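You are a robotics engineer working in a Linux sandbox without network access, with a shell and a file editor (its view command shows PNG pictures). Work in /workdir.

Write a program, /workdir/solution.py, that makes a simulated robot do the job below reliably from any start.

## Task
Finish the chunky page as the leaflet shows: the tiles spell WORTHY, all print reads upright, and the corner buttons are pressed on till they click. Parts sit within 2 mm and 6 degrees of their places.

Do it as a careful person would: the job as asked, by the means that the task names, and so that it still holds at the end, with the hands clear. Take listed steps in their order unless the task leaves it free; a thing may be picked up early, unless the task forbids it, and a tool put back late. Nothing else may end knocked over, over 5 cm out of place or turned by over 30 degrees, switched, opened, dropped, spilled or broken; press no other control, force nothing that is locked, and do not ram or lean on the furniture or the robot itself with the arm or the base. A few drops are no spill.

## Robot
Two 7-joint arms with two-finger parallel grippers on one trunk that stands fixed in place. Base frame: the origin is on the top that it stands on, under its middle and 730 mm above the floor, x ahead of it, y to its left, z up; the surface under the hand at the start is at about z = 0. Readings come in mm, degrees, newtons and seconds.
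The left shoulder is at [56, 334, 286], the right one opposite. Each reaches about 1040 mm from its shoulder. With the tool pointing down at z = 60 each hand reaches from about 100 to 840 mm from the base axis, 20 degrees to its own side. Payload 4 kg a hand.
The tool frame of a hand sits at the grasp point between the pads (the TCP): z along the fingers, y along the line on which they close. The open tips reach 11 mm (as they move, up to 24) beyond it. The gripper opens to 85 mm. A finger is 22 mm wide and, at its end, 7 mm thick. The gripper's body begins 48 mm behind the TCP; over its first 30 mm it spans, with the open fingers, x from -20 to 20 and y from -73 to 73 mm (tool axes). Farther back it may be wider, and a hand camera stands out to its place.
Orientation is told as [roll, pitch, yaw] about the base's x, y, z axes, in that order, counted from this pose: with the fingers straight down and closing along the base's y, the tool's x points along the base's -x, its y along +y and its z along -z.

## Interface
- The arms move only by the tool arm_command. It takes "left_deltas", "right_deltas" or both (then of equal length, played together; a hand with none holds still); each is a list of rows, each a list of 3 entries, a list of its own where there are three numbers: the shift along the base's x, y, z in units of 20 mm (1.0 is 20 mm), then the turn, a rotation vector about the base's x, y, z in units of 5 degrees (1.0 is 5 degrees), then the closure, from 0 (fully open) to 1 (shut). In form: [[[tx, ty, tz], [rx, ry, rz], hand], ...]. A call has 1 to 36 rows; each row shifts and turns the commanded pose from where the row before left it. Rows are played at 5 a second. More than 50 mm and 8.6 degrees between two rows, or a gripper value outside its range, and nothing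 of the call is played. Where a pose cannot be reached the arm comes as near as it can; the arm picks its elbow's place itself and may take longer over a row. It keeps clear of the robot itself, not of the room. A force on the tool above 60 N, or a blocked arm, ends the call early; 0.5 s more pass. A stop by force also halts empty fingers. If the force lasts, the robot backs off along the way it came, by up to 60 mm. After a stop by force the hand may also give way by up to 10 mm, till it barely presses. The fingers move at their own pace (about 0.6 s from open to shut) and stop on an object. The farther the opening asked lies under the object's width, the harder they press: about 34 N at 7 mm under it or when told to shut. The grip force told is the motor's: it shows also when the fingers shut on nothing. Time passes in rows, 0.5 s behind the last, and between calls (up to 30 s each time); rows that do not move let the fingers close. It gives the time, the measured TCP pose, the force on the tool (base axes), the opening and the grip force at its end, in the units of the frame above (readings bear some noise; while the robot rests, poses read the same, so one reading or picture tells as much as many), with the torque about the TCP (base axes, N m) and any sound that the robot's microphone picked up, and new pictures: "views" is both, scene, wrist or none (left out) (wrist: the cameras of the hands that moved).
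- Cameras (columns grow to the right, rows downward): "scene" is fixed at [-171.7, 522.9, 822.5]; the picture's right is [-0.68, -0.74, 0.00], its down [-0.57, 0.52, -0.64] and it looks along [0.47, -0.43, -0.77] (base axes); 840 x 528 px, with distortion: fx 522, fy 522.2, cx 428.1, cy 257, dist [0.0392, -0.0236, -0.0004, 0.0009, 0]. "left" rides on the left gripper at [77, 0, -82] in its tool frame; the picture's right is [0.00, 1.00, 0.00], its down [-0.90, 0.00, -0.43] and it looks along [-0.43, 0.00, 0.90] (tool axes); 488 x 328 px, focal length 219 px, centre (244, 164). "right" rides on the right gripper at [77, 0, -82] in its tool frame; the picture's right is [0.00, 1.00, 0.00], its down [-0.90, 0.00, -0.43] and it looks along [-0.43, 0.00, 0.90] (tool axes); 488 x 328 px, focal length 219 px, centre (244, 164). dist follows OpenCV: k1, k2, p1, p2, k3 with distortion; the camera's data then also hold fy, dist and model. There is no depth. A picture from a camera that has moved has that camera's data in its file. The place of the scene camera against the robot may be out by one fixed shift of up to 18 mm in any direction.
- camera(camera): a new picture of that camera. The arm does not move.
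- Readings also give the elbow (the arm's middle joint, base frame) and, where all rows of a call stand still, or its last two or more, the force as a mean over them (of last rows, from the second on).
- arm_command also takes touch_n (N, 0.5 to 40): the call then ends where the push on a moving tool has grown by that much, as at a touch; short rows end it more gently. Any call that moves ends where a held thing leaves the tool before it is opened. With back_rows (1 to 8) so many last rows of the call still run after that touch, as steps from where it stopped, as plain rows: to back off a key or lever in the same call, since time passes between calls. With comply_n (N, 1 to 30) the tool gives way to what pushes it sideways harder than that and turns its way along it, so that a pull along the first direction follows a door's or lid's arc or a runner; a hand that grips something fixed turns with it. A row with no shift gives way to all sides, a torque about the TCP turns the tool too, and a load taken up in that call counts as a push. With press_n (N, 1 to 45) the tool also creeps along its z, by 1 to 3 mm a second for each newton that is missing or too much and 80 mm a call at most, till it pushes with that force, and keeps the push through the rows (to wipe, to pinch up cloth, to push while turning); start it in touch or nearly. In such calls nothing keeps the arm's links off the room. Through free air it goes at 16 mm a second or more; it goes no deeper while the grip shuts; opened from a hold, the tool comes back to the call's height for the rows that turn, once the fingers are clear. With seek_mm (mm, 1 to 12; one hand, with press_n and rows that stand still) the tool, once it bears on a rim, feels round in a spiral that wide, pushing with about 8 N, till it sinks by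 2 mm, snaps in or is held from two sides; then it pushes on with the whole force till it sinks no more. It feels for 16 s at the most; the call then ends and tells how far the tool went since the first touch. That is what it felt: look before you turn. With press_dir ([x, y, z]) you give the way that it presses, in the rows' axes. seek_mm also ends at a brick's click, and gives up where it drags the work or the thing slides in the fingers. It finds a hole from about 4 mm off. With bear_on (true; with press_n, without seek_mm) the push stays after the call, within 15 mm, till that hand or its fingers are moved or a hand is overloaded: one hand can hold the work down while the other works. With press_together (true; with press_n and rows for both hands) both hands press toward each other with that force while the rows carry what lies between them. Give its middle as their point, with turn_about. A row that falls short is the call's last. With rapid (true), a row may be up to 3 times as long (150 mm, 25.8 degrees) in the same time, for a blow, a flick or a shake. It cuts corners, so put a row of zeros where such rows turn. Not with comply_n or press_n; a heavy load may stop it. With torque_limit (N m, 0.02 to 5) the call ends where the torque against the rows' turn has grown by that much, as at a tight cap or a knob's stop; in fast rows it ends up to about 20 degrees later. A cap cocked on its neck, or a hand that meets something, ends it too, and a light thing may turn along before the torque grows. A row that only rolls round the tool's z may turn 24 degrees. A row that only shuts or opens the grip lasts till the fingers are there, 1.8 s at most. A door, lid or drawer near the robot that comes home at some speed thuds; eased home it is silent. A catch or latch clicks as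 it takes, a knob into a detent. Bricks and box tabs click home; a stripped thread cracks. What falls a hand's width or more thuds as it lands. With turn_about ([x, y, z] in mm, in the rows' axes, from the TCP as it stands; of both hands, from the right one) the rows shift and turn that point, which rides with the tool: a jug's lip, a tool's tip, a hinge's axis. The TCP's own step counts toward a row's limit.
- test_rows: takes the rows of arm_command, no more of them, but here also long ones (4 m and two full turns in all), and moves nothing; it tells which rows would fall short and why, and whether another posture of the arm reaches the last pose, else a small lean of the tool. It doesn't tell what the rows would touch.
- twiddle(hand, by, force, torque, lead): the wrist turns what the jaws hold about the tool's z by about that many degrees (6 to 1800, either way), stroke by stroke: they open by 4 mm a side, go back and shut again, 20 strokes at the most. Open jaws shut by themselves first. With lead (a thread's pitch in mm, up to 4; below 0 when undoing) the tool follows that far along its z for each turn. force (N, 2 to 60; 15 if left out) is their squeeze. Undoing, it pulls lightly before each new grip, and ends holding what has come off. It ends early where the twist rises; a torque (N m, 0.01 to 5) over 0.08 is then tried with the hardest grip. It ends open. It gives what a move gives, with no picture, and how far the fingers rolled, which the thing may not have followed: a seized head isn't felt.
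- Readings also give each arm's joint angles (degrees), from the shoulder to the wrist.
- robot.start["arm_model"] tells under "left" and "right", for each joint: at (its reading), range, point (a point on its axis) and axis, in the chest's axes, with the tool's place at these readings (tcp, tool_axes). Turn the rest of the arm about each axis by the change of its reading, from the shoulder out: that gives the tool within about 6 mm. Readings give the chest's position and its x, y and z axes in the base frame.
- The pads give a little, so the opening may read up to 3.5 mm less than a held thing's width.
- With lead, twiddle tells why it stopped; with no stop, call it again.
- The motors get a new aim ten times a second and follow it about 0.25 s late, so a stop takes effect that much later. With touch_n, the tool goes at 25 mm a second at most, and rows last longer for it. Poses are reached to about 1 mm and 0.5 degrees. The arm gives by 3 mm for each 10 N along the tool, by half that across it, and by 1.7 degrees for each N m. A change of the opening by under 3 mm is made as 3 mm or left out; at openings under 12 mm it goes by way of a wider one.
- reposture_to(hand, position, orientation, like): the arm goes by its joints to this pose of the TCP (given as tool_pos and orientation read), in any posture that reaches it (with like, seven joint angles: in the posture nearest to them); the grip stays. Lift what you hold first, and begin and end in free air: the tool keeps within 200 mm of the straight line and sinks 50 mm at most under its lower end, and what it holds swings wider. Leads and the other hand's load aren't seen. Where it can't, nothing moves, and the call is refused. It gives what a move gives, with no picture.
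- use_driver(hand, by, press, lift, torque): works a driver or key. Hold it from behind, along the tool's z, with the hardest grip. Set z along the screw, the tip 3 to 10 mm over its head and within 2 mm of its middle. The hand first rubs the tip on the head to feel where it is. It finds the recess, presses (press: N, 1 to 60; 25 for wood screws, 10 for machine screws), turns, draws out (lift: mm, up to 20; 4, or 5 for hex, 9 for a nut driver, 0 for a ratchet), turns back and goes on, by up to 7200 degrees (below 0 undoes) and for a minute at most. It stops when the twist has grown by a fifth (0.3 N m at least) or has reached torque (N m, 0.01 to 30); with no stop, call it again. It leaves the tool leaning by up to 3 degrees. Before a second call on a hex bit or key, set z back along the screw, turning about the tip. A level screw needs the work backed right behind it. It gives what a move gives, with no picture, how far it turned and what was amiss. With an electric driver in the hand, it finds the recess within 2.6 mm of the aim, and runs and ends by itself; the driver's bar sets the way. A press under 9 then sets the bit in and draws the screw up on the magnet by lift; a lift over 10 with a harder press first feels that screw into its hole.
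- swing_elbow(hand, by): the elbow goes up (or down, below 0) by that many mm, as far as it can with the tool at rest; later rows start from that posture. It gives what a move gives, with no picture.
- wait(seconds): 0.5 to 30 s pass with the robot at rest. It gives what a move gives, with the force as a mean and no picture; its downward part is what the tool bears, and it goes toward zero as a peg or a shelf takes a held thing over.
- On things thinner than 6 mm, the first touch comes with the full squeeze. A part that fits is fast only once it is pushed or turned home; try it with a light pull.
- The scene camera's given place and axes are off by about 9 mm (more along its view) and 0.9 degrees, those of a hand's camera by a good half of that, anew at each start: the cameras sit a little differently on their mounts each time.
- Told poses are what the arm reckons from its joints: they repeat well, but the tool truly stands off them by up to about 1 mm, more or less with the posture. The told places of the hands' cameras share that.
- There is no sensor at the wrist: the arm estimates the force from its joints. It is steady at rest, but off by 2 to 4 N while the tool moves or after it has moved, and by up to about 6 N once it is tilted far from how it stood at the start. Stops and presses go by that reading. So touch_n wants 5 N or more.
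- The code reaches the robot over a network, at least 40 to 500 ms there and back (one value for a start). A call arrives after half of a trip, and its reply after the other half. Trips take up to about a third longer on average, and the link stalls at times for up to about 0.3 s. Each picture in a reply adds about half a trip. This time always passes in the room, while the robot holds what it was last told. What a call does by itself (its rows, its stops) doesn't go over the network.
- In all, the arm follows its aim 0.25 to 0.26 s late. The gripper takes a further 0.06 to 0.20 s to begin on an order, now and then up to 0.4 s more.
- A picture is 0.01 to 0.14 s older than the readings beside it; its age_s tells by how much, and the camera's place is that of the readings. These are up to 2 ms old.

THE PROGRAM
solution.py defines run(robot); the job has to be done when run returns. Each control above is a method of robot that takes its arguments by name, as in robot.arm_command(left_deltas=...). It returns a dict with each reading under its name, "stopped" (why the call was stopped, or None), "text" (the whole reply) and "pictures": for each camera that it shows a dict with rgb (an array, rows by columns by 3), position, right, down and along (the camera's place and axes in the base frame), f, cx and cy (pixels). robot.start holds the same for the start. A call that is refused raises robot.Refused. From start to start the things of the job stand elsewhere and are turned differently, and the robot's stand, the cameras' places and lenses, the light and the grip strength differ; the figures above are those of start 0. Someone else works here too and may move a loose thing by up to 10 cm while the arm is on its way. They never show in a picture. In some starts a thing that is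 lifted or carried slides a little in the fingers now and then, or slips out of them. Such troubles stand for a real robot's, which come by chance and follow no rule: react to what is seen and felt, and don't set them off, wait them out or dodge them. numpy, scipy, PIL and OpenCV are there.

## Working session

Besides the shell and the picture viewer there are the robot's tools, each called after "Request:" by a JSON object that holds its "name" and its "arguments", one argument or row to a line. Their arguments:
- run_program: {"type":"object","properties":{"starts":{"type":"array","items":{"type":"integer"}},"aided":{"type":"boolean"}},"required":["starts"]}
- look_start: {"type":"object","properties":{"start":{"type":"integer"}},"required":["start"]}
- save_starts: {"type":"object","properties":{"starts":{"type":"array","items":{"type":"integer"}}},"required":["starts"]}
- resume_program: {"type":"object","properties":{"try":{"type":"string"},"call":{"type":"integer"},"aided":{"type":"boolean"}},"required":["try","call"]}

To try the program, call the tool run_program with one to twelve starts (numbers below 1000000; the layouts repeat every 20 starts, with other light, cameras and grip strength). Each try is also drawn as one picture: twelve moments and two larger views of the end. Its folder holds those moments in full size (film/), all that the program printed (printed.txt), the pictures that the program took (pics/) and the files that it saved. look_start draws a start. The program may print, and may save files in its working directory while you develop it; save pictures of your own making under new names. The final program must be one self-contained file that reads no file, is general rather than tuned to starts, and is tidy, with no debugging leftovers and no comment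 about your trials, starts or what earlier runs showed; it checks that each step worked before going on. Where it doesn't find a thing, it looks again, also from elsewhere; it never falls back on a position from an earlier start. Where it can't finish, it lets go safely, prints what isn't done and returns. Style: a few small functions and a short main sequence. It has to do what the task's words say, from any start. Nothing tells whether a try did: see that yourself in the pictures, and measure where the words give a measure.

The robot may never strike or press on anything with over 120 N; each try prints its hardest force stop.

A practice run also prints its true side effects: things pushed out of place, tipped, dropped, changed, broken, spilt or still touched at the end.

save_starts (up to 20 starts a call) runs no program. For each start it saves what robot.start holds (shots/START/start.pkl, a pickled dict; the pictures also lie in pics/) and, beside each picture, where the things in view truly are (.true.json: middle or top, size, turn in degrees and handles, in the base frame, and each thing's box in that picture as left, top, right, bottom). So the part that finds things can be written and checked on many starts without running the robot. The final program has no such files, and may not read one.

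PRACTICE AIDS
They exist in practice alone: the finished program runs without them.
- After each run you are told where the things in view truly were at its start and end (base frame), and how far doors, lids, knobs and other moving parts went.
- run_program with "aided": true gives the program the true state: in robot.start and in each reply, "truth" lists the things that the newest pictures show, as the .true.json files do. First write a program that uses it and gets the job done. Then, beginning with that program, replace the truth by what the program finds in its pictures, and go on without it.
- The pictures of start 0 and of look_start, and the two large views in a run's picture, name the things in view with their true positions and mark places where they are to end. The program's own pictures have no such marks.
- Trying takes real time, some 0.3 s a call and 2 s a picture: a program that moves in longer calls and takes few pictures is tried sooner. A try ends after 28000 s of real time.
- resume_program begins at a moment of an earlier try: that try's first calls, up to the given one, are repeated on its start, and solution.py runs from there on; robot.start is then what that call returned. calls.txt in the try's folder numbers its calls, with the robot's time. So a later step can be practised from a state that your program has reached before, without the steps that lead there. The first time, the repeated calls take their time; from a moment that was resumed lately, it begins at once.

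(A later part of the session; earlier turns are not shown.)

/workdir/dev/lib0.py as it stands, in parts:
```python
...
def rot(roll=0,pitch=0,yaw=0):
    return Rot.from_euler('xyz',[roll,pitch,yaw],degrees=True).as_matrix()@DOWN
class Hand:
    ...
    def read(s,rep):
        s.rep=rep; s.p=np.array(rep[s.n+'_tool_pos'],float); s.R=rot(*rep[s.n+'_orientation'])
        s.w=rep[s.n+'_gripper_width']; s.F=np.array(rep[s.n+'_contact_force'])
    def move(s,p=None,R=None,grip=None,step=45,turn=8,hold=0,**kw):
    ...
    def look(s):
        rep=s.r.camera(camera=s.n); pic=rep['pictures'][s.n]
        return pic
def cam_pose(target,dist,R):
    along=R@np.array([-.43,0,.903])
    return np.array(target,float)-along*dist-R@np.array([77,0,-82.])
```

View /workdir/dev/a.png

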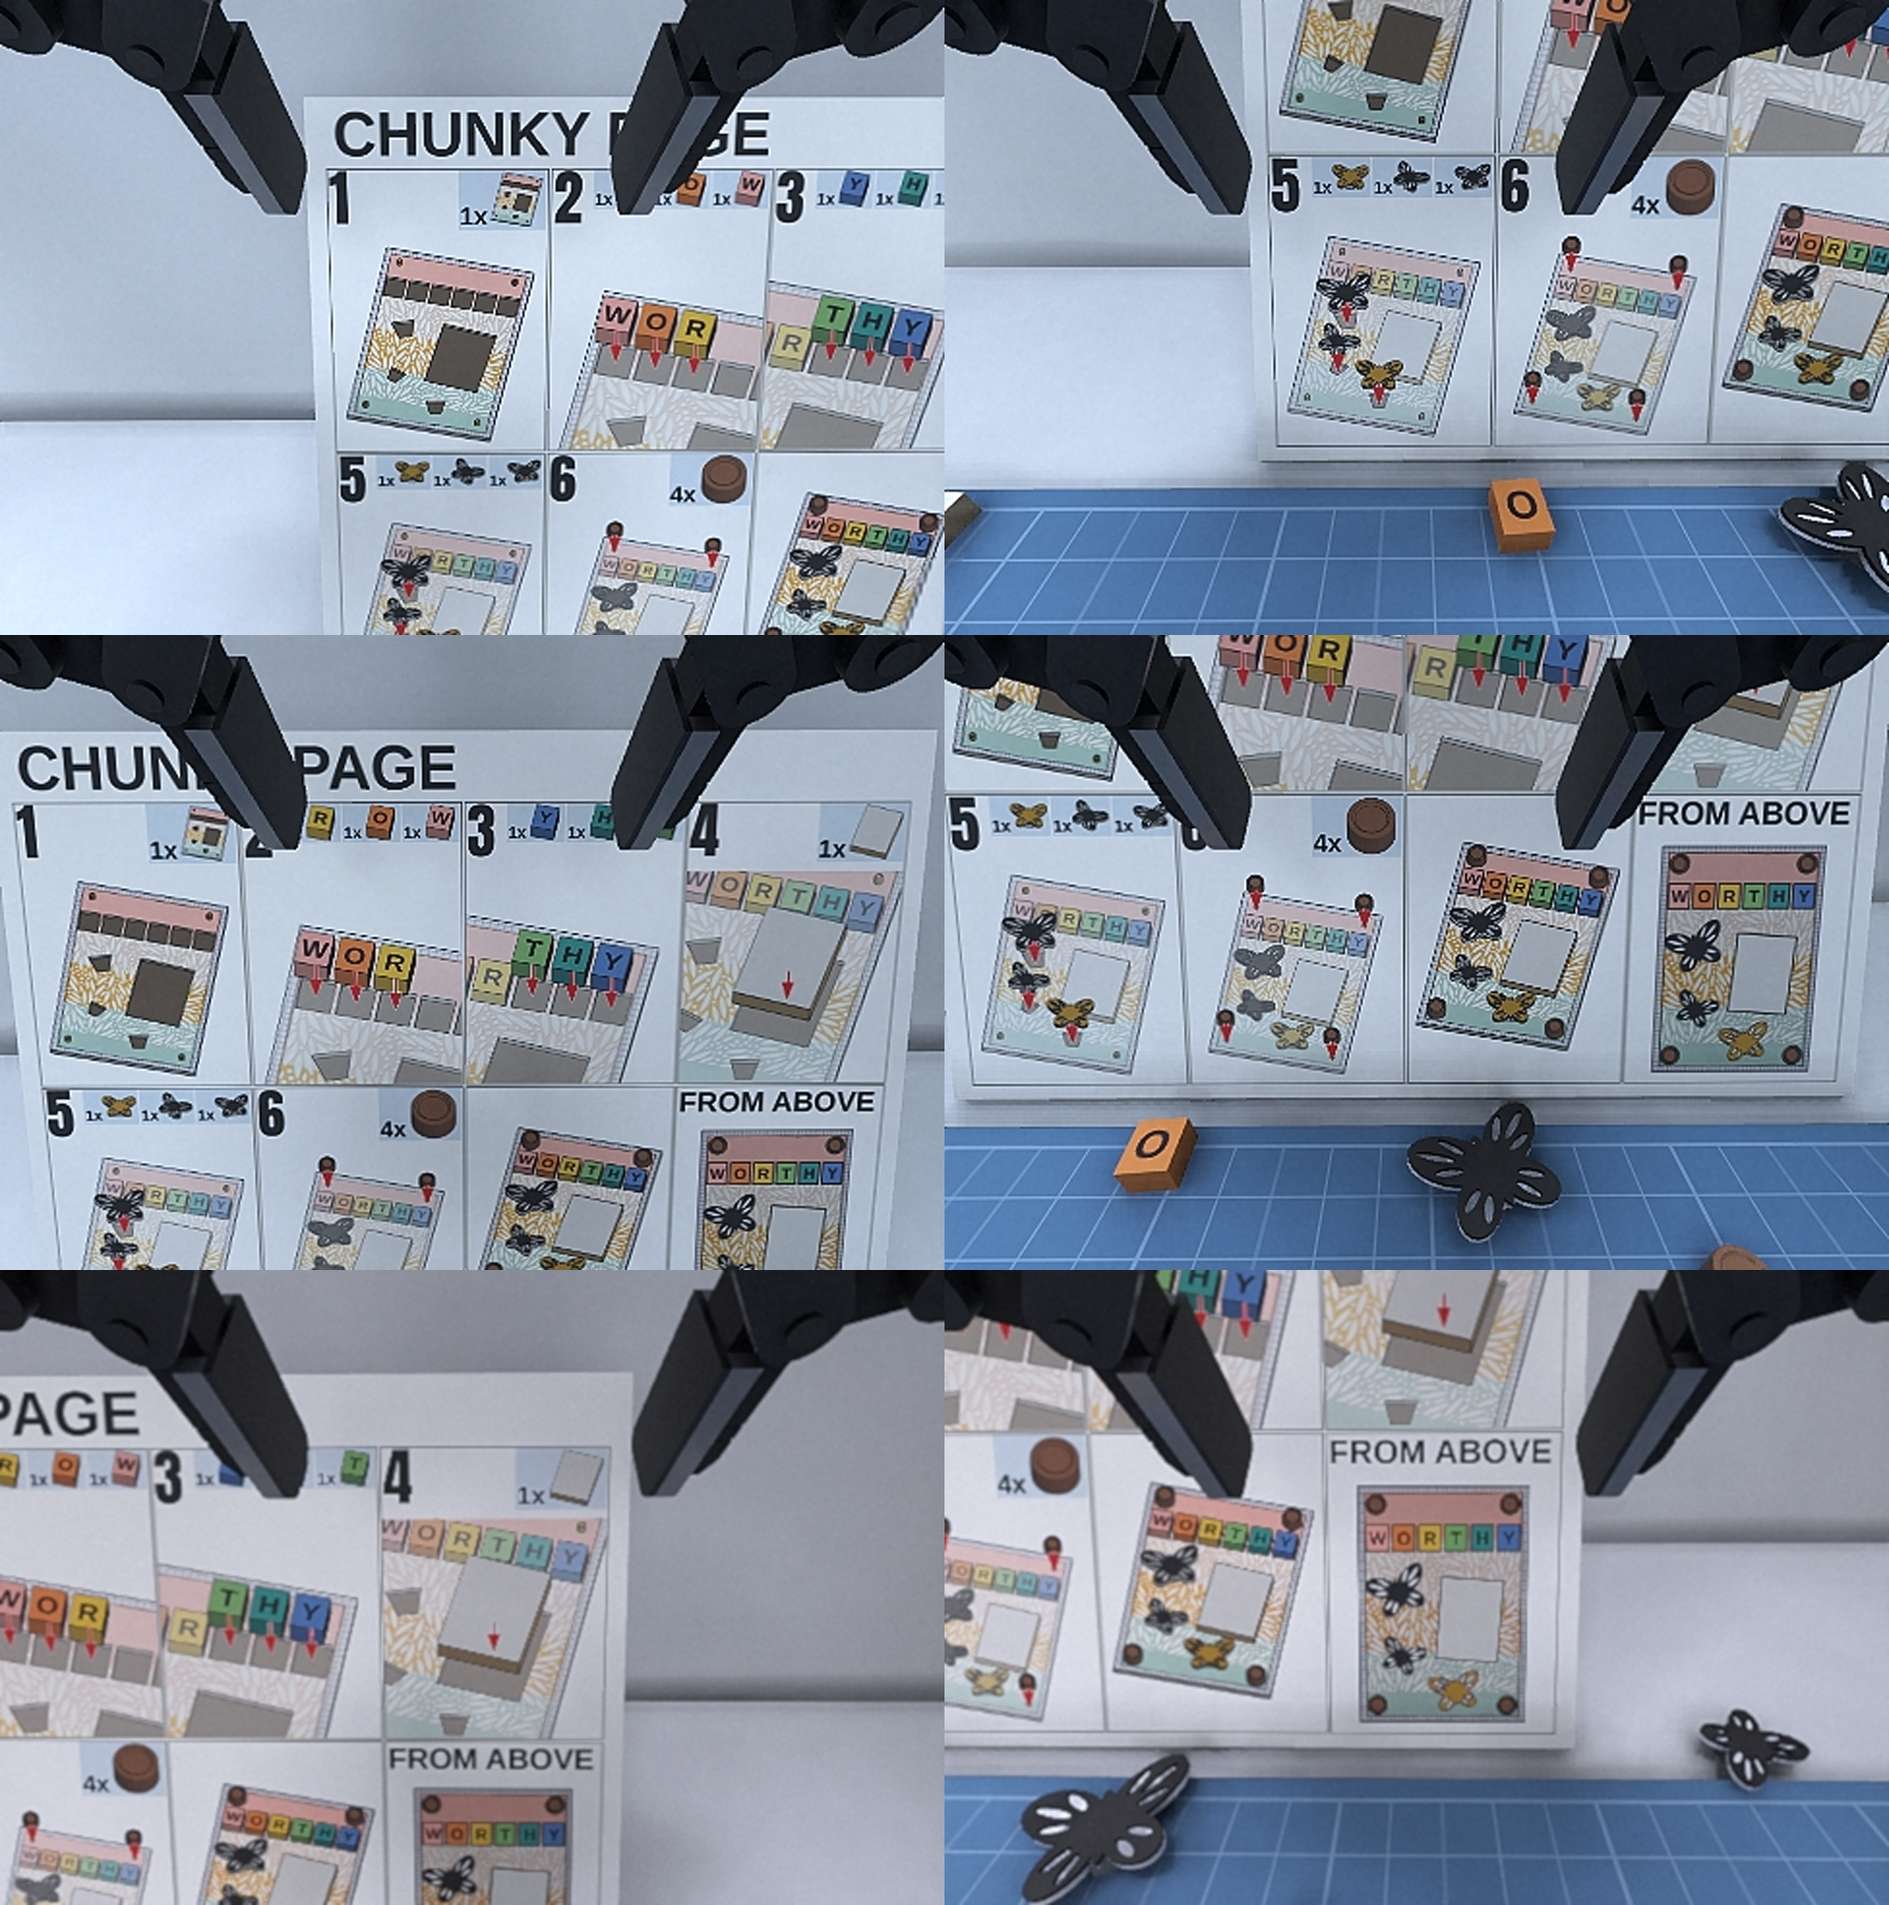

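View /workdir/dev/b.png

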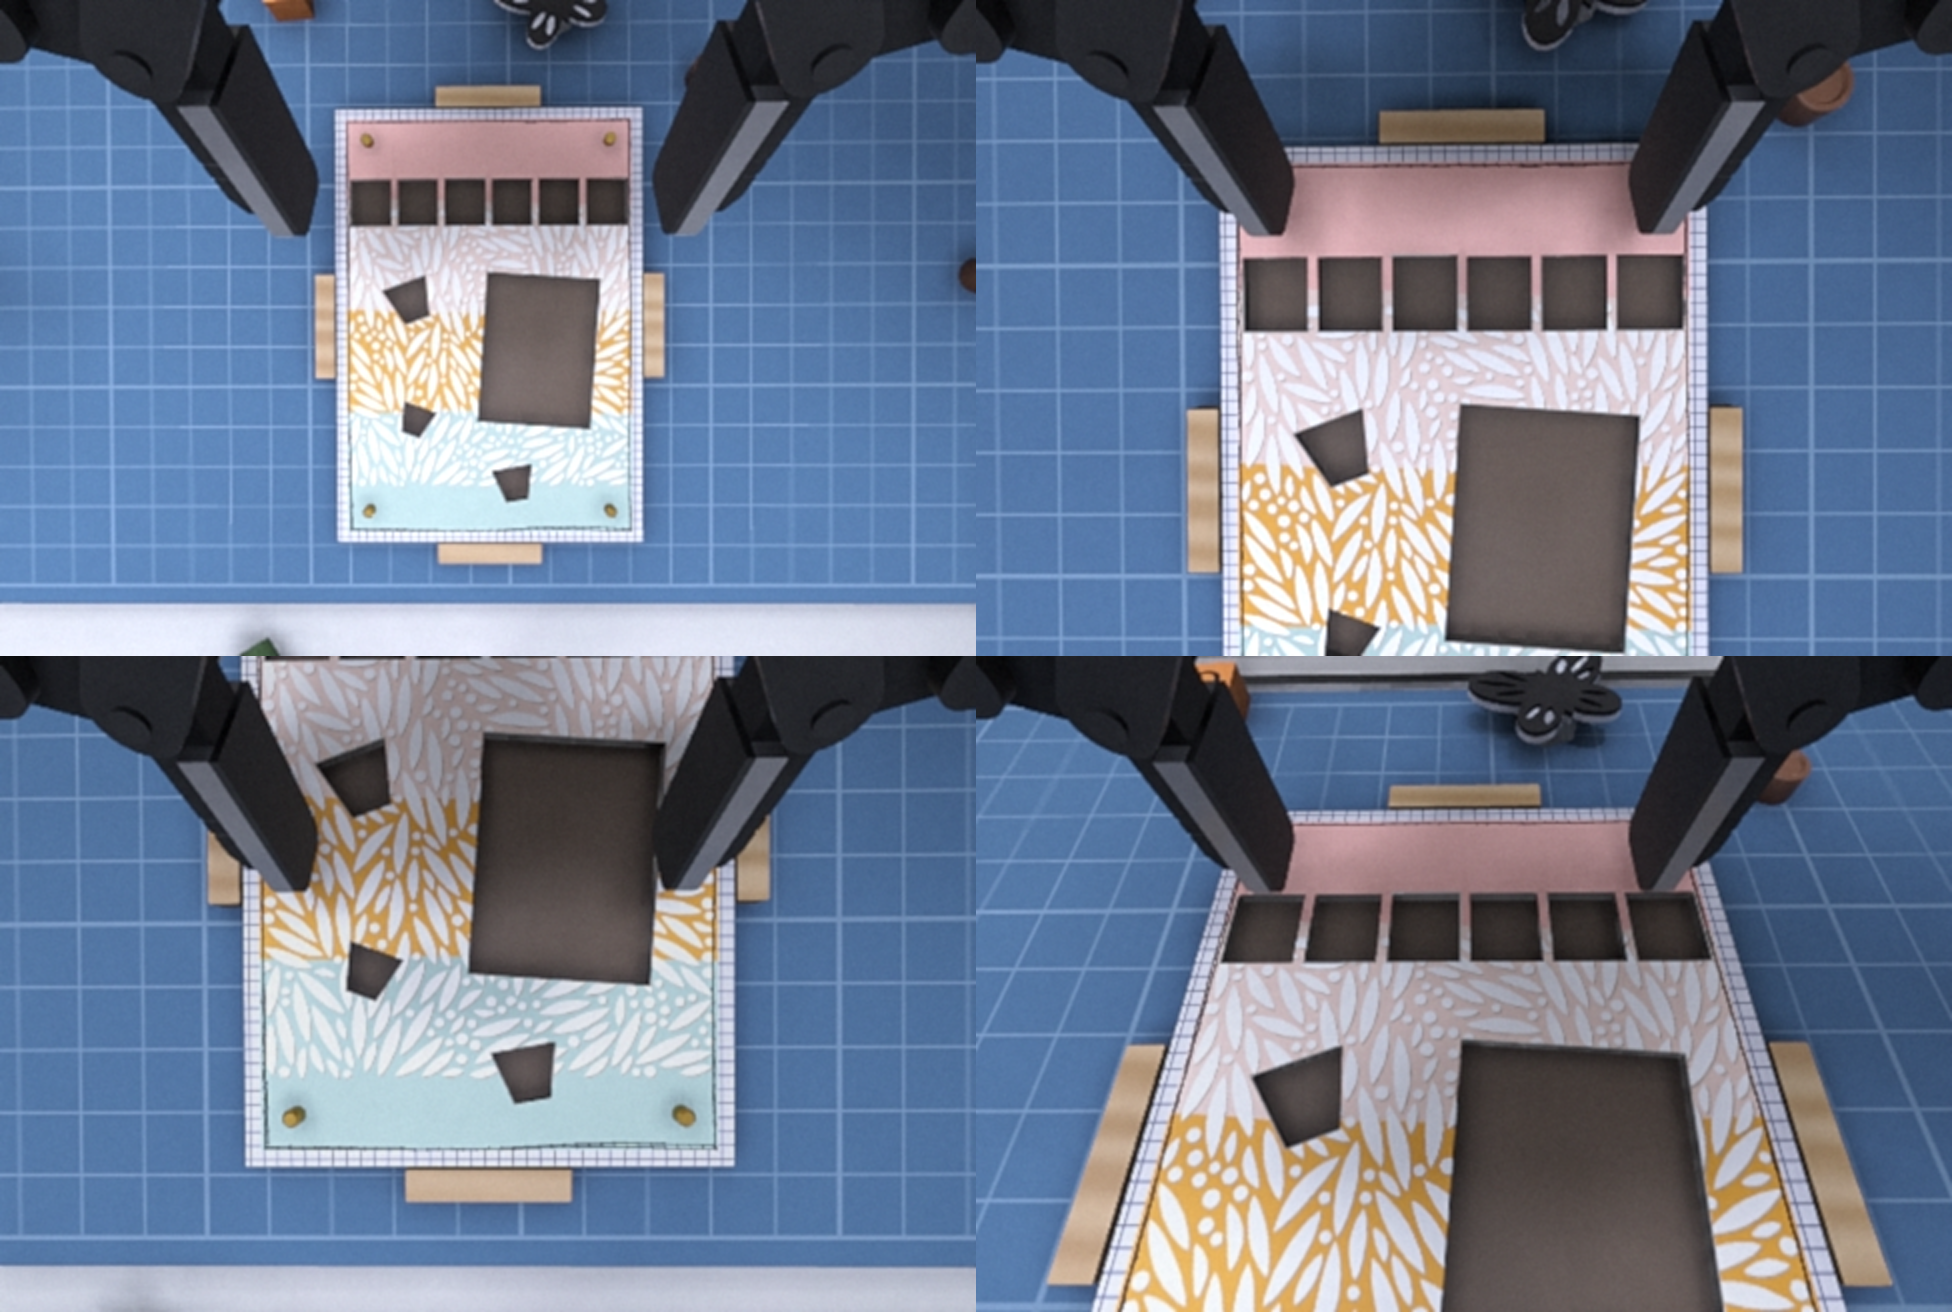

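View /workdir/dev/c.png

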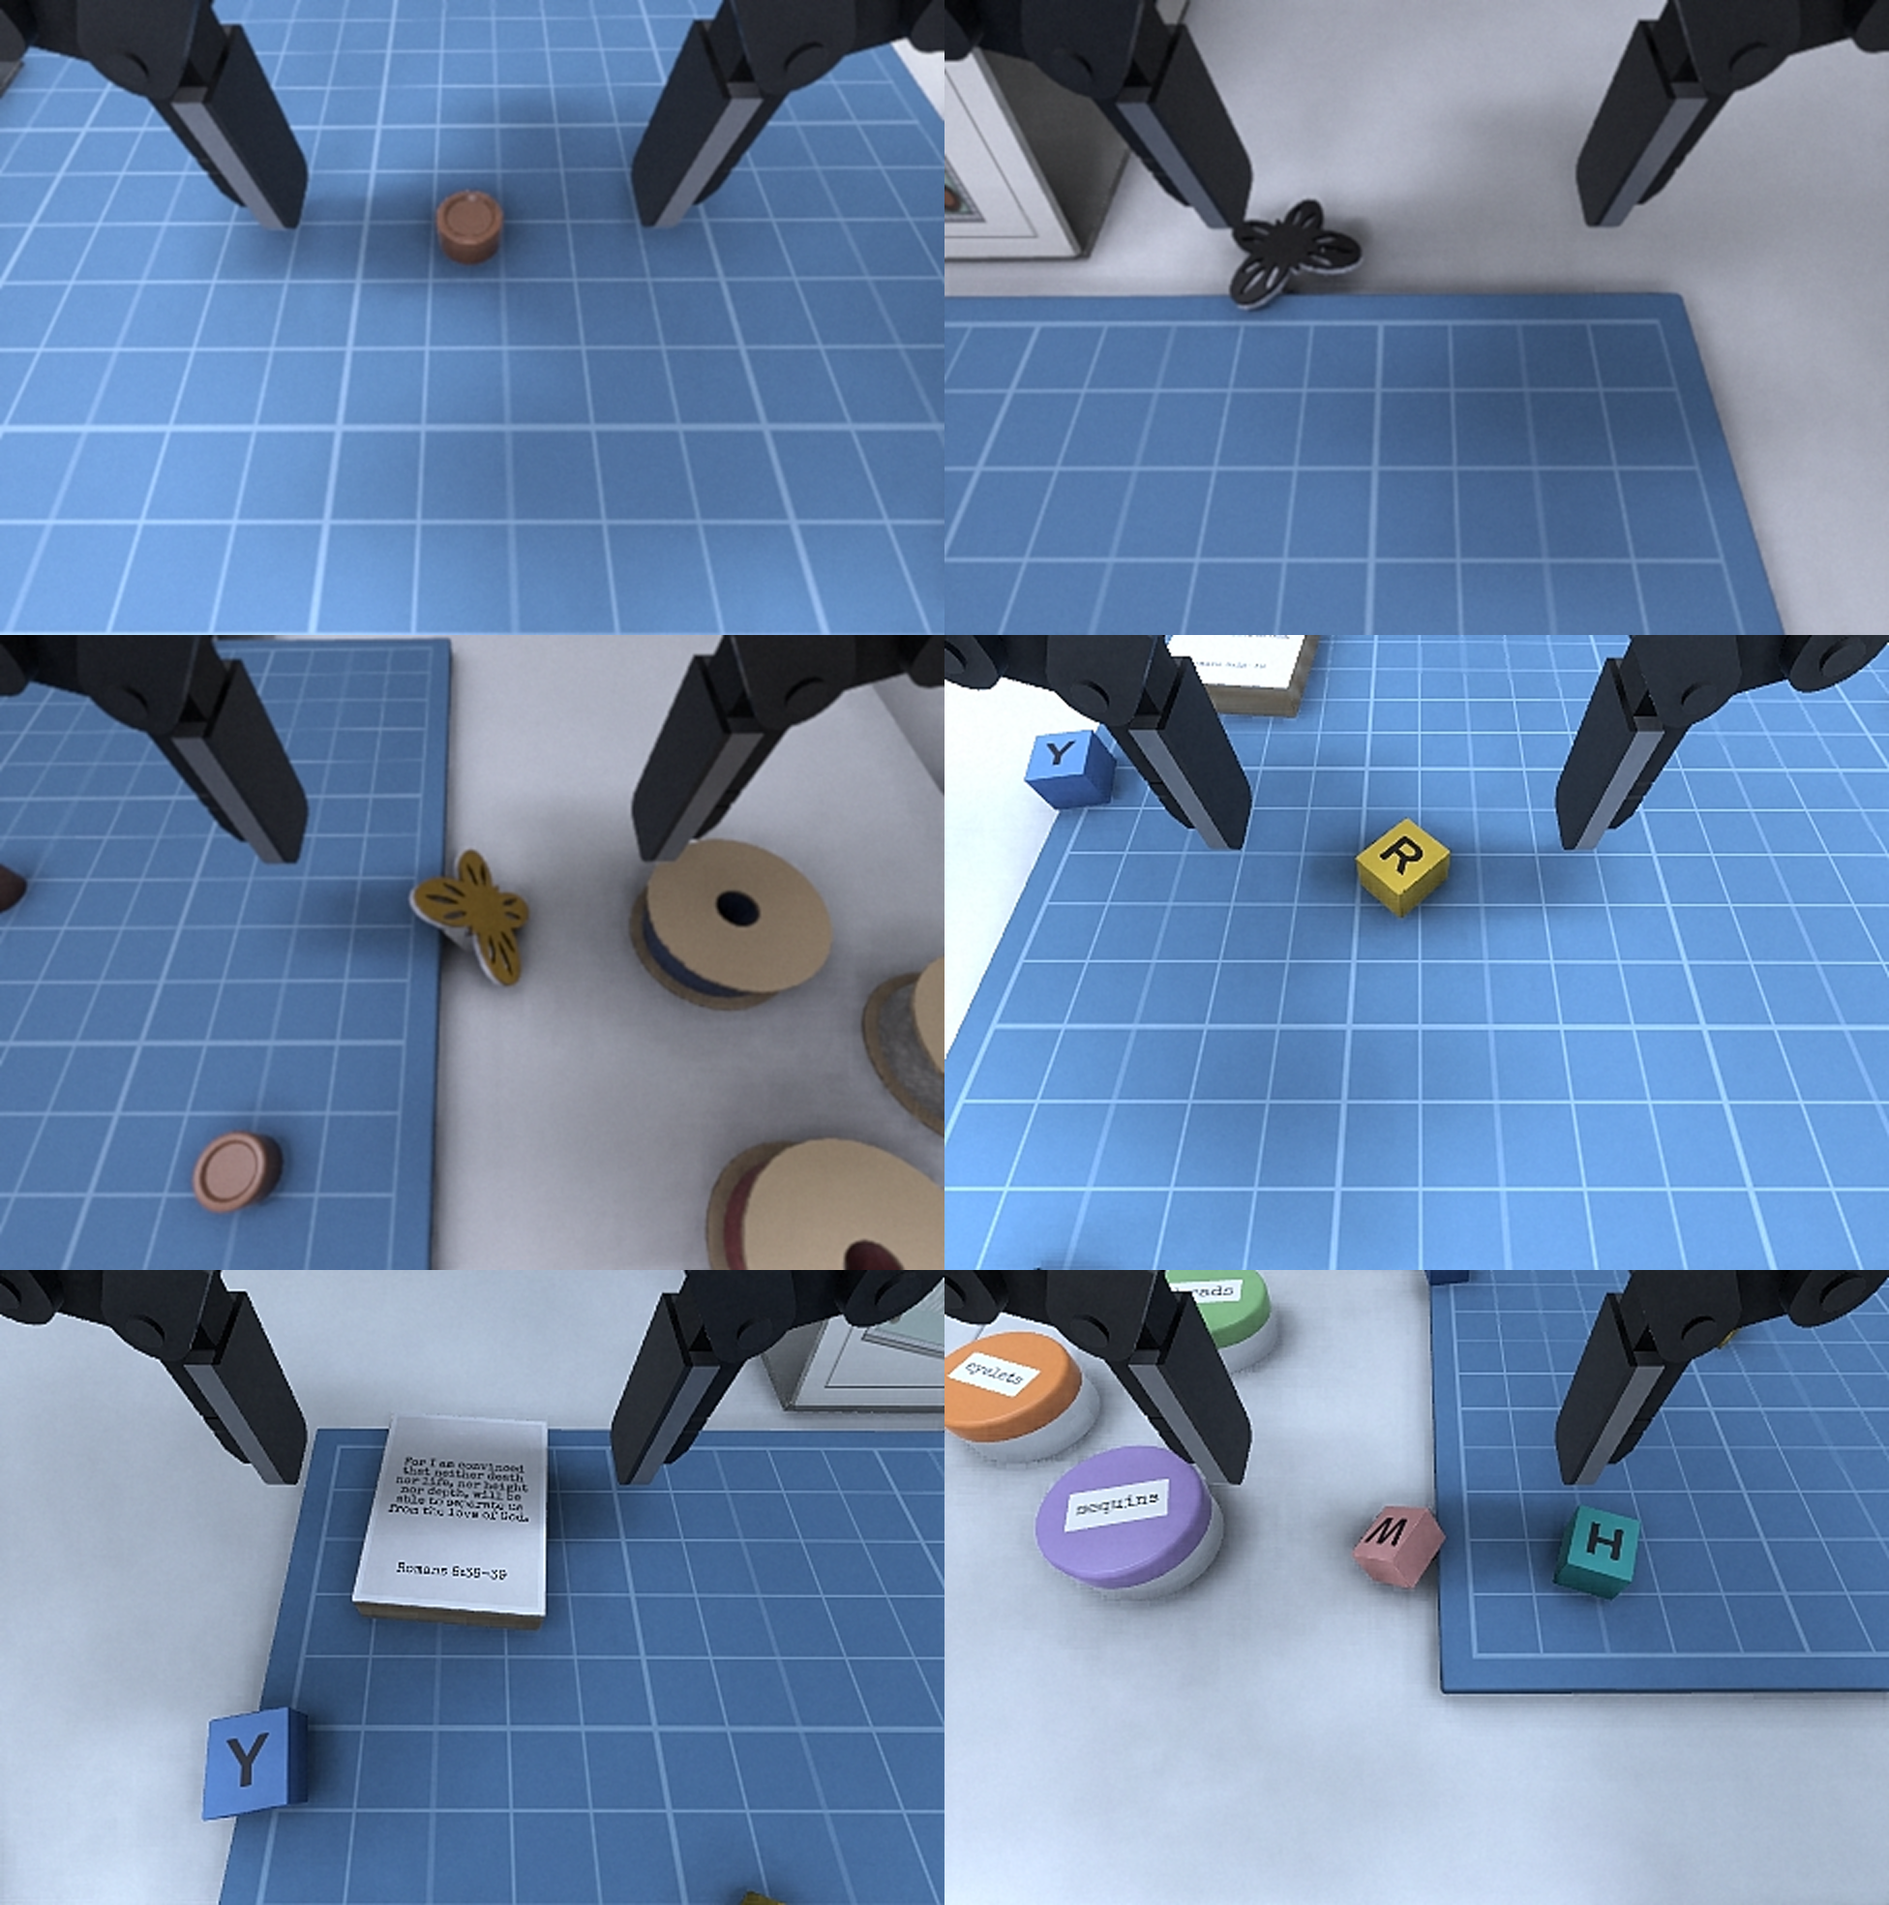

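```bash
cd /workdir; cat dev/lib0.py > solution.py; cat >> solution.py <<'E'
def run(robot):
    L=Hand(robot,'left'); Rr=Hand(robot,'right')
    shots=[]
    T={t['name']:t for t in robot.start['truth']}
    def snap(h,tag):
        pic=h.look(); shots.append(dict(tag=tag,hand=h.n,p=h.p,R=h.R,pic=pic,w=h.w,q=h.rep[h.n+'_joint angles']))
    import builtins
    P=np.array([335,80,14.])
    r=robot.test_rows(left_deltas=[[[(160-L.p[0])/20,(325-L.p[1])/20,(30-L.p[2])/20],[0,0,0],0]]); print({k:v for k,v in r.items() if k not in('truth','pictures')})
    r=robot.test_rows(left_deltas=[[[-5,-10,0],[0,0,0],0],[[0,0,0],[0,0,-30],0],[[0,0,0],[0,0,30],0],[[0,0,0],[0,0,30],0]]); print({k:v for k,v in r.items() if k not in('truth','pictures')})
    def view(h,tgt,dist,yaw,pitch,tag):
        R=rot(0,pitch,yaw)
        if abs(np.degrees(Rot.from_matrix(R@h.cR.T).magnitude()))>150: h.move(R=rot(0,0,yaw/2))
        h.move(cam_pose(tgt,dist,R),R,hold=1); snap(h,tag)
    for h,o,park in ((Rr,L,[400,450,280]),(L,Rr,[400,-300,280])):
        o.move(park,rot())
        h.move([330,80,200],rot())
        for yaw,pitch,dist in ((0,25,200),(0,0,170),(45,0,150),(90,0,150),(90,25,170),(135,10,170),(180,0,170)):
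            view(h,P,dist,yaw,pitch,'page')
        h.move(R=rot(0,0,90))
        names=[n for n in T if ('butterfly' in n if h is Rr else ('tile' in n or 'plaque' in n))]
        for n in names:
            c=np.array(T[n]['centre'])
            if np.hypot(c[0]-60,abs(c[1])-330)<260: continue
            h.move([c[0],c[1],120],rot(0,0,45))
            for yaw,pitch,dist in ((0,25,125),(90,25,125),(90,-10,125),(0,-10,125)):
                view(h,c,dist,yaw,pitch,n)
            h.move([c[0],c[1],120])
        h.move([350,h.cp[1],200],rot())
    # touches
    h=L
    for g in (0.0,0.35,0.74,1.0):
        h.move([400,280,50],rot(),grip=g,hold=3)
        rep=h.move([400,280,10],touch_n=6,step=10)
        r=robot.wait(seconds=0.5); h.read(r); print('TOUCH',g,h.w,h.p,h.F)
        snap(h,'touch')
    h.move([400,280,60]); 
    for d in ([0.5,0,0],[0,0.5,0],[-1,0,0],[0,0,-1],[0,0,0],[0,0,0]):
        h.move(h.cp+d)
    print(h.rep['text'])
    pickle.dump(shots,open('shots.pkl','wb'))
E
```

```text
(no output)
```

Request:
{"name": "run_program", "arguments": {
  "starts": [1],
  "aided": true
}}

```text
start 1: the program ran to its end; ended at 178 s after 131 calls; force stops 0; side effects: none; picture: runs/004_start1/film.png
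truly, at the start (base frame, mm): pink letter tile middle [241.0, 475.0, 15.0], turned -118.0 degrees; orange letter tile middle [449.0, 222.0, 15.0], turned 135.0 degrees; yellow letter tile middle [385.0, 392.0, 15.0], turned 104.0 degrees; green letter tile middle [281.0, 275.0, 15.0], turned 152.0 degrees; teal letter tile middle [225.0, 302.0, 15.0], turned -117.0 degrees; blue letter tile middle [381.0, 351.0, 15.0], turned 110.0 degrees; verse plaque middle [440.0, 407.0, 15.0], turned -4.0 degrees; large chunky butterfly middle [457.0, -71.0, 16.0], turned 95.0 degrees; small chunky butterfly middle [379.0, -192.0, 16.0], turned 88.0 degrees; gold chunky butterfly middle [476.0, -175.0, 16.0], turned 136.0 degrees; corner button middle [355.0, -95.0, 13.0], turned -56.0 degrees; corner button middle [332.0, -246.0, 13.0], turned 97.0 degrees; corner button middle [240.0, -228.0, 13.0], turned -38.0 degrees; corner button middle [181.0, -129.0, 5.0], turned -56.0 degrees; chunky page middle [335.0, 80.0, 14.0], turned -90.0 degrees; blue project board middle [355.0, 80.0, 8.0], turned -90.0 degrees
truly, at the end (base frame, mm): pink letter tile middle [240.0, 476.0, 15.0], turned -118.0 degrees; orange letter tile middle [448.0, 223.0, 15.0], turned 135.0 degrees; yellow letter tile middle [384.0, 393.0, 15.0], turned 103.0 degrees; blue letter tile middle [380.0, 352.0, 15.0], turned 110.0 degrees; verse plaque middle [425.0, 486.0, 14.0], turned -3.0 degrees; large chunky butterfly middle [448.0, -70.0, 18.0], turned 87.0 degrees; small chunky butterfly middle [377.0, -191.0, 16.0], turned 88.0 degrees; gold chunky butterfly middle [474.0, -174.0, 16.0], turned 136.0 degrees; corner button middle [353.0, -94.0, 13.0], turned -56.0 degrees; corner button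 middle [330.0, -245.0, 13.0], turned 96.0 degrees; corner button middle [238.0, -227.0, 13.0], turned -38.0 degrees; corner button middle [181.0, -129.0, 5.0], turned -56.0 degrees; blue project board middle [353.0, 81.0, 8.0], turned -90.0 degrees; chunky page middle [333.0, 81.0, 14.0], turned -90.0 degrees; shut green tin middle [357.0, 575.0, 11.0], turned -85.0 degrees; blue ribbon reel middle [345.0, -415.0, 9.0], turned -90.0 degrees
74 22.4 [400.1 279.9  31.9] [-1.  -0.9  2. ]
left to [400. 280.  50.] err [ 0.3  0.1 -0.4] [ 0.1 -0.  -0.1] w 0.0 F [-0.9 -0.1  0.8] t 168.0 None [  58.   68.   90.  127.  -72.   77. -114.]
left to [400. 280.  10.] err [ 0.1  0.4 22.1] [ 0.1 -0.  -0.1] w 0.0 F [-1.3  0.4  3.2] t 169.8 stopped in row 3 (left hand): the force on the tool changed by as much as was asked; the commanded pose now lies on the row's line, as far along as the tool got [  58.   70.   87.  127.  -75.   75. -113.]
TOUCH 1.0 0.0 [400.2 280.2  32.1] [-1.   0.2  2.8]
left to [400. 280.  60.] err [ 0.3 -0.2 -0.3] [-0.   0.  -0.1] w 0.0 F [ 0.  -0.9  1.2] t 172.4 None [  59.   66.   90.  126.  -70.   76. -115.]
left to [400.5 280.   60. ] err [-0.4 -0.2 -0.6] [0. 0. 0.] w 0.0 F [ 0.  -1.   1.5] t 173.3 None [  59.   66.   90.  126.  -70.   76. -115.]
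left to [400.5 280.5  60. ] err [ 0.5 -0.6 -0.7] [0. 0. 0.] w 0.0 F [-0.2 -1.3  1.9] t 174.2 None [  59.   66.   90.  126.  -70.   76. -115.]
left to [399.5 280.5  60. ] err [ 0.5 -0.8 -0.7] [0. 0. 0.] w 0.0 F [ 0.2 -0.6  1.8] t 175.2 None [  59.   66.   90.  126.  -70.   76. -115.]
left to [399.5 280.5  59. ] err [ 0.5 -0.8  0.4] [0. 0. 0.] w 0.0 F [ 0.2 -0.7  1.9] t 176.1 None [  59.   66.   90.  126.  -70.   76. -115.]
left to [399.5 280.5  59. ] err [ 0.5 -0.8  0.4] [0. 0. 0.] w 0.0 F [ 0.2 -0.7  1.9] t 177.0 None [  59.   66.   90.  126.  -70.   76. -115.]
left to [399.5 280.5  59. ] err [ 0.5 -0.8  0.4] [0. 0. 0.] w 0.0 F [ 0.2 -0.7  1.9] t 177.9 None [  59.   66.   90.  126.  -70.   76. -115.]
clock: 177.9
left_tool_pos: [400.0, 279.7, 59.4]
left_orientation: [0.1, 0.0, -0.1]
left_contact_force: [0.2, -0.7, 1.9]
left_mean force: [0.21, -0.69, 1.93]
left_wrist_torque: [0.1, 0.02, -0.09]
left_gripper_width: 0.0
left_finger_force: 30.7
left_joint angles: [58.9, 66.4, 90.2, 126.4, -70.4, 76.3, -114.6]
left_elbow: [270.9, 4.1, 449.0]
right_tool_pos: [352.1, -170.8, 195.0]
right_orientation: [0.3, 26.9, -5.7]
right_contact_force: [1.5, 3.0, -1.9]
right_mean force: [1.47, 3.0, -1.92]
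right_wrist_torque: [-0.46, 0.4, 0.14]
right_gripper_width: 85.2
right_finger_force: 0.1
right_joint angles: [-22.6, 68.1, -95.6, 96.0, 40.8, 96.4, 96.8]
right_elbow: [413.2, -490.0, 448.9]
left joints allow a turn about the tool's z of: [360.0, -60.0]
the right upper arm leant on something, up to 6 N
chest position: [-0.1, -0.1, 285.7]
chest axes: [[1.0, 0.0, 0.0], [0.0, 1.0, 0.0], [0.0, 0.0, 1.0]]
hardest press of base, trunk or arm so far: 69 N
stops so far: 6
```

```bash
cd /workdir; head -2 runs/004_start1/printed.txt; tail -n +3 runs/004_start1/printed.txt | grep -v '^left_\|^right_' | sed -E 's/ +/ /g; s/w 85.[0-9] //; s/None//; s/\. / /g' | cut -c1-330 | head -96 | awk 'NR<32 || /stopped|TOUCH/'
```

```text
{'stopped': None, 'text': 'left hand would fall short: row 1 (row 1: joint 4 at its end (1 is at the shoulder); short by 142.0 mm and 0.0 degrees; no clear posture reaches the last pose from here; it does with the tool turned by [0.0, 30.0, 0.0] degrees about the base axes)', 'left hand would fall short': 'row 1 (row 1: joint 4 at its end (1 is at the shoulder); short by 142.0 mm and 0.0 degrees; no clear posture reaches the last pose from here; it does with the tool turned by [0.0, 30.0, 0.0] degrees about the base axes)'}
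{'stopped': None, 'text': 'left hand would fall short: row 4 (row 4: the arm would meet the other arm; short by 0.0 mm and 105.0 degrees; another posture of the arm reaches the last pose)', 'left hand would fall short': 'row 4 (row 4: the arm would meet the other arm; short by 0.0 mm and 105.0 degrees; another posture of the arm reaches the last pose)'}
left to [400 450 280.] err [-0.1 0.1 -0.8] [ 0.1 -0.3 0 ] F [ 1.1 -1.7 1.7] t 1.9  [ 23 11 51 103 -9 70 -149.]
right to [330 80 200.] err [-0.2 -0.5 0 ] [ 0 -0.1 0.1] F [-0.3 4.3 -1.9] t 3.4  [ 59 30 4 87 -2 63 125.]
right to [368.5 80 107.2] err [-0.2 -0.8 -0.4] [ 0 -0.2 0.2] F [-0.6 2.2 -2.1] t 5.1  [ 41 52 -4 69 -14 78 141.]
right to [338.9 80 85.5] err [ 0.5 -0.4 0.2] [-0 -0.2 -0.2] F [ 0 2.6 -2.7] t 7.2  [ 59 39 5 94 -4 47 128.]
right to [343.8 88.8 67.5] err [ 0.3 -0 0.3] [-0.1 -0.1 0.1] F [-1 1.9 -2.7] t 9.6  [ 51 43 -8 92 8 46 163.]
right to [335 92.5 67.5] err [ 0.2 -0.1 -0.2] [-0.1 -0.1 0.1] F [-0.5 1.1 -2.8] t 12.0  [ 28 54 -51 92 48 58 176.]
right to [335 113.8 77.2] err [-0.5 -0.5 -0.4] [ 0.1 0.1 -0 ] F [ 0.1 2.7 -2.1] t 14.1  [ 42 74 -66 58 61 104 175.]
right to [323.5 91.5 83.7] err [ 7.9 15.1 -4.7] [-10.4 -4.4 -33 ] F [-0.5 2.7 -1.7] t 15.8  [ 38 86 -95 68 85 118 176.]
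right to [331.1 80 85.5] err [ 0.7 25.1 -6.6] [-15 -16.5 -76.7] F [ 0.1 2.2 -2 ] t 17.0  [ 37 85 -95 68 85 117 176.]
right to [331.1 80 85.5] err [-0.7 25.9 -6 ] [-17 14.9 -76.8] F [-1 1.8 -2.4] t 20.5  [ 22 77 -81 70 54 89 103.]
right to [457 -71 120.] err [-0.1 24.8 -6 ] [ -1.3 22.6 -76.9] F [ 0.7 1.3 -1.4] t 22.4  [-10 71 -82 84 50 79 79.]
right to [491.1 -71 34.2] err [-4.3 30 1.3] [-17.3 14.8 -75.6] w 84.0 F [-12.6 4.8 13.1] t 24.9  [-10 80 -72 74 41 73 48.]
right to [457 -36.9 34.2] err [ 4.4 24.5 -3.4] [-16 -19 -77.] w 84.4 F [4.1 2.1 6.4] t 28.6  [ 26 81 -60 43 54 110 122.]
right to [457 -53.5 50.4] err [ 0.8 25.1 -6 ] [-16.7 28.1 -72.8] F [1.3 3 0.5] t 30.8  [ -2 77 -75 76 52 81 127.]
right to [474.5 -71 50.4] err [ 1.2 24.8 -6.3] [ 28.2 16.8 -73.1] F [-0.4 2.6 -3 ] t 34.4  [ -6 52 -48 110 56 24 29.]
right to [457 -71 120.] err [ 0.5 24.1 -6.6] [ 28.2 16.6 -73 ] F [-1.4 2.1 -3.7] t 35.8  [-12 46 -59 111 49 32 32.]
right to [ 379 -192 120.] err [31.6 78.3 -1.1] [ 7.3 19.9 -93.1] F [ 0.6 1.6 -3 ] t 37.5 stopped in row 5 (right hand): the arm was blocked (upper arm on something outside); the commanded pose is now the measured one [-25 55 -74 109 44 53 66.]
right to [ 413.1 -192 34.2] err [-1.5 74.5 81.5] [ 2.3 -9.2 -45.4] F [-0.9 2.4 -2.2] t 39.4 stopped in row 2 (right hand): the arm was blocked (upper arm on something outside); the commanded pose is now the measured one [-24 53 -70 108 40 53 75.]
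right to [ 379 -157.9 34.2] err [ 0 0.3 -0.3] [-0.2 0.1 0.1] F [ 0.9 2.6 -1 ] t 44.1  [ 4 72 -73 106 70 94 166.]
right to [ 379 -174.5 50.4] err [-1 5.7 -2.4] [-7.2 -0.8 1.3] F [ 0.2 3.3 -0.9] t 46.2 stopped in row 6 (right hand): the arm was blocked (upper arm on something outside); the commanded pose is now the measured one [-22 73 -87 123 78 76 172.]
right to [ 396.5 -192 50.4] err [-21 27.4 -4.8] [-3.6 4.3 69 ] F [-0.2 3.1 -2.2] t 48.1 stopped in row 5 (right hand): the arm was blocked (upper arm on something outside); the commanded pose is now the measured one [-22 71 -85 125 80 72 147.]
right to [ 379 -192 120.] err [ -9.7 30.9 -62.5] [0.5 0.4 1.2] F [-0.8 2.4 -2.3] t 49.4 stopped in row 2 (right hand): the arm was blocked; the commanded pose is now the measured one [-22 70 -87 125 78 72 148.]
right to [ 476 -175 120.] err [ 0.2 0.5 -0.1] [0.3 0.3 0 ] F [-0.8 2.7 -2.1] t 51.1  [-22 65 -86 101 66 82 148.]
right to [ 510.1 -175 34.2] err [-0 0.4 -0.9] [ 0.5 0.2 -0 ] F [-0.2 0.5 -0.8] t 53.4  [-12 78 -71 69 52 92 129.]
right to [ 476 -140.9 34.2] err [ 3 -3.9 0.1] [ 0.1 -0 -6.8] F [-0.7 3.1 -0.7] t 57.2  [ 2 90 -92 86 88 117 175.]
right to [ 476 -157.5 50.4] err [ 2.2 8.3 -12.2] [-26.8 2.9 -6.9] F [-0.3 0.7 -0.7] t 58.6  [ -3 93 -101 91 90 117 175.]
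right to [ 493.5 -175 50.4] err [ 2.7 7.5 -11.3] [ 2.7 26.7 -6.9] F [ 0.8 1.3 -1.2] t 62.2  [-18 81 -84 83 64 89 109.]
right to [ 476 -175 120.] err [ 3.5 6.8 -11.1] [ 2.7 26.5 -6.8] F [-0.1 2.9 -2.7] t 63.7  [-19 75 -88 85 59 94 107.]
right to [ 350 -175 200.] err [ 2.6 7.1 -10.9] [ 1.7 26.2 -7.2] F [ 1.4 2 -1.4] t 65.2  [-22 68 -95 97 42 95 95.]
right to [ 400 -300 280.] err [-47.8 129.1 -85.2] [ 1.7 27 -5.6] F [ 0.9 3.2 -1.7] t 66.3 stopped in row 2 (right hand): the arm was blocked (forearm on something outside); the commanded pose is now the measured one [-22 68 -96 96 41 97 97.]
left to [330 80 200.] err [ 0.4 -1.1 -1.4] [ 0.1 -0.1 0 ] F [-1.9 0.3 1.9] t 69.4  [ 98 39 88 112 -42 72 -176.]
left to [400 280 10.] err [ 9.4 17 22.2] [ 5 22.8 -124.6] F [0 0.8 5.3] t 152.1 stopped in row 3 (left hand): the force on the tool changed by as much as was asked; the commanded pose now lies on the row's line, as far along as the tool got [ 63 63 72 118 -52 55 -18.]
TOUCH 0.0 85.2 [409.6 296.8 32.2] [0 0.9 5.2]
left to [400 280 10.] err [-0.5 -0.8 18.1] [ 0.1 -0 -0.1] w 55.2 F [-0.6 0.9 2.6] t 160.1 stopped in row 3 (left hand): the force on the tool changed by as much as was asked; the commanded pose now lies on the row's line, as far along as the tool got [ 58 71 88 128 -76 77 -112.]
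TOUCH 0.35 55.2 [399.5 279.1 28.1] [-0.5 0.9 2.4]
left to [400 280 10.] err [ 0 0.2 21.9] [ 0.1 -0 -0.1] w 22.4 F [-1.5 -0.4 2.6] t 164.9 stopped in row 3 (left hand): the force on the tool changed by as much as was asked; the commanded pose now lies on the row's line, as far along as the tool got [ 58 70 88 128 -75 76 -112.]
TOUCH 0.74 22.4 [400.1 279.9 31.9] [-1 -0.9 2 ]
left to [400 280 10.] err [ 0.1 0.4 22.1] [ 0.1 -0 -0.1] w 0.0 F [-1.3 0.4 3.2] t 169.8 stopped in row 3 (left hand): the force on the tool changed by as much as was asked; the commanded pose now lies on the row's line, as far along as the tool got [ 58 70 87 127 -75 75 -113.]
TOUCH 1.0 0.0 [400.2 280.2 32.1] [-1 0.2 2.8]
```

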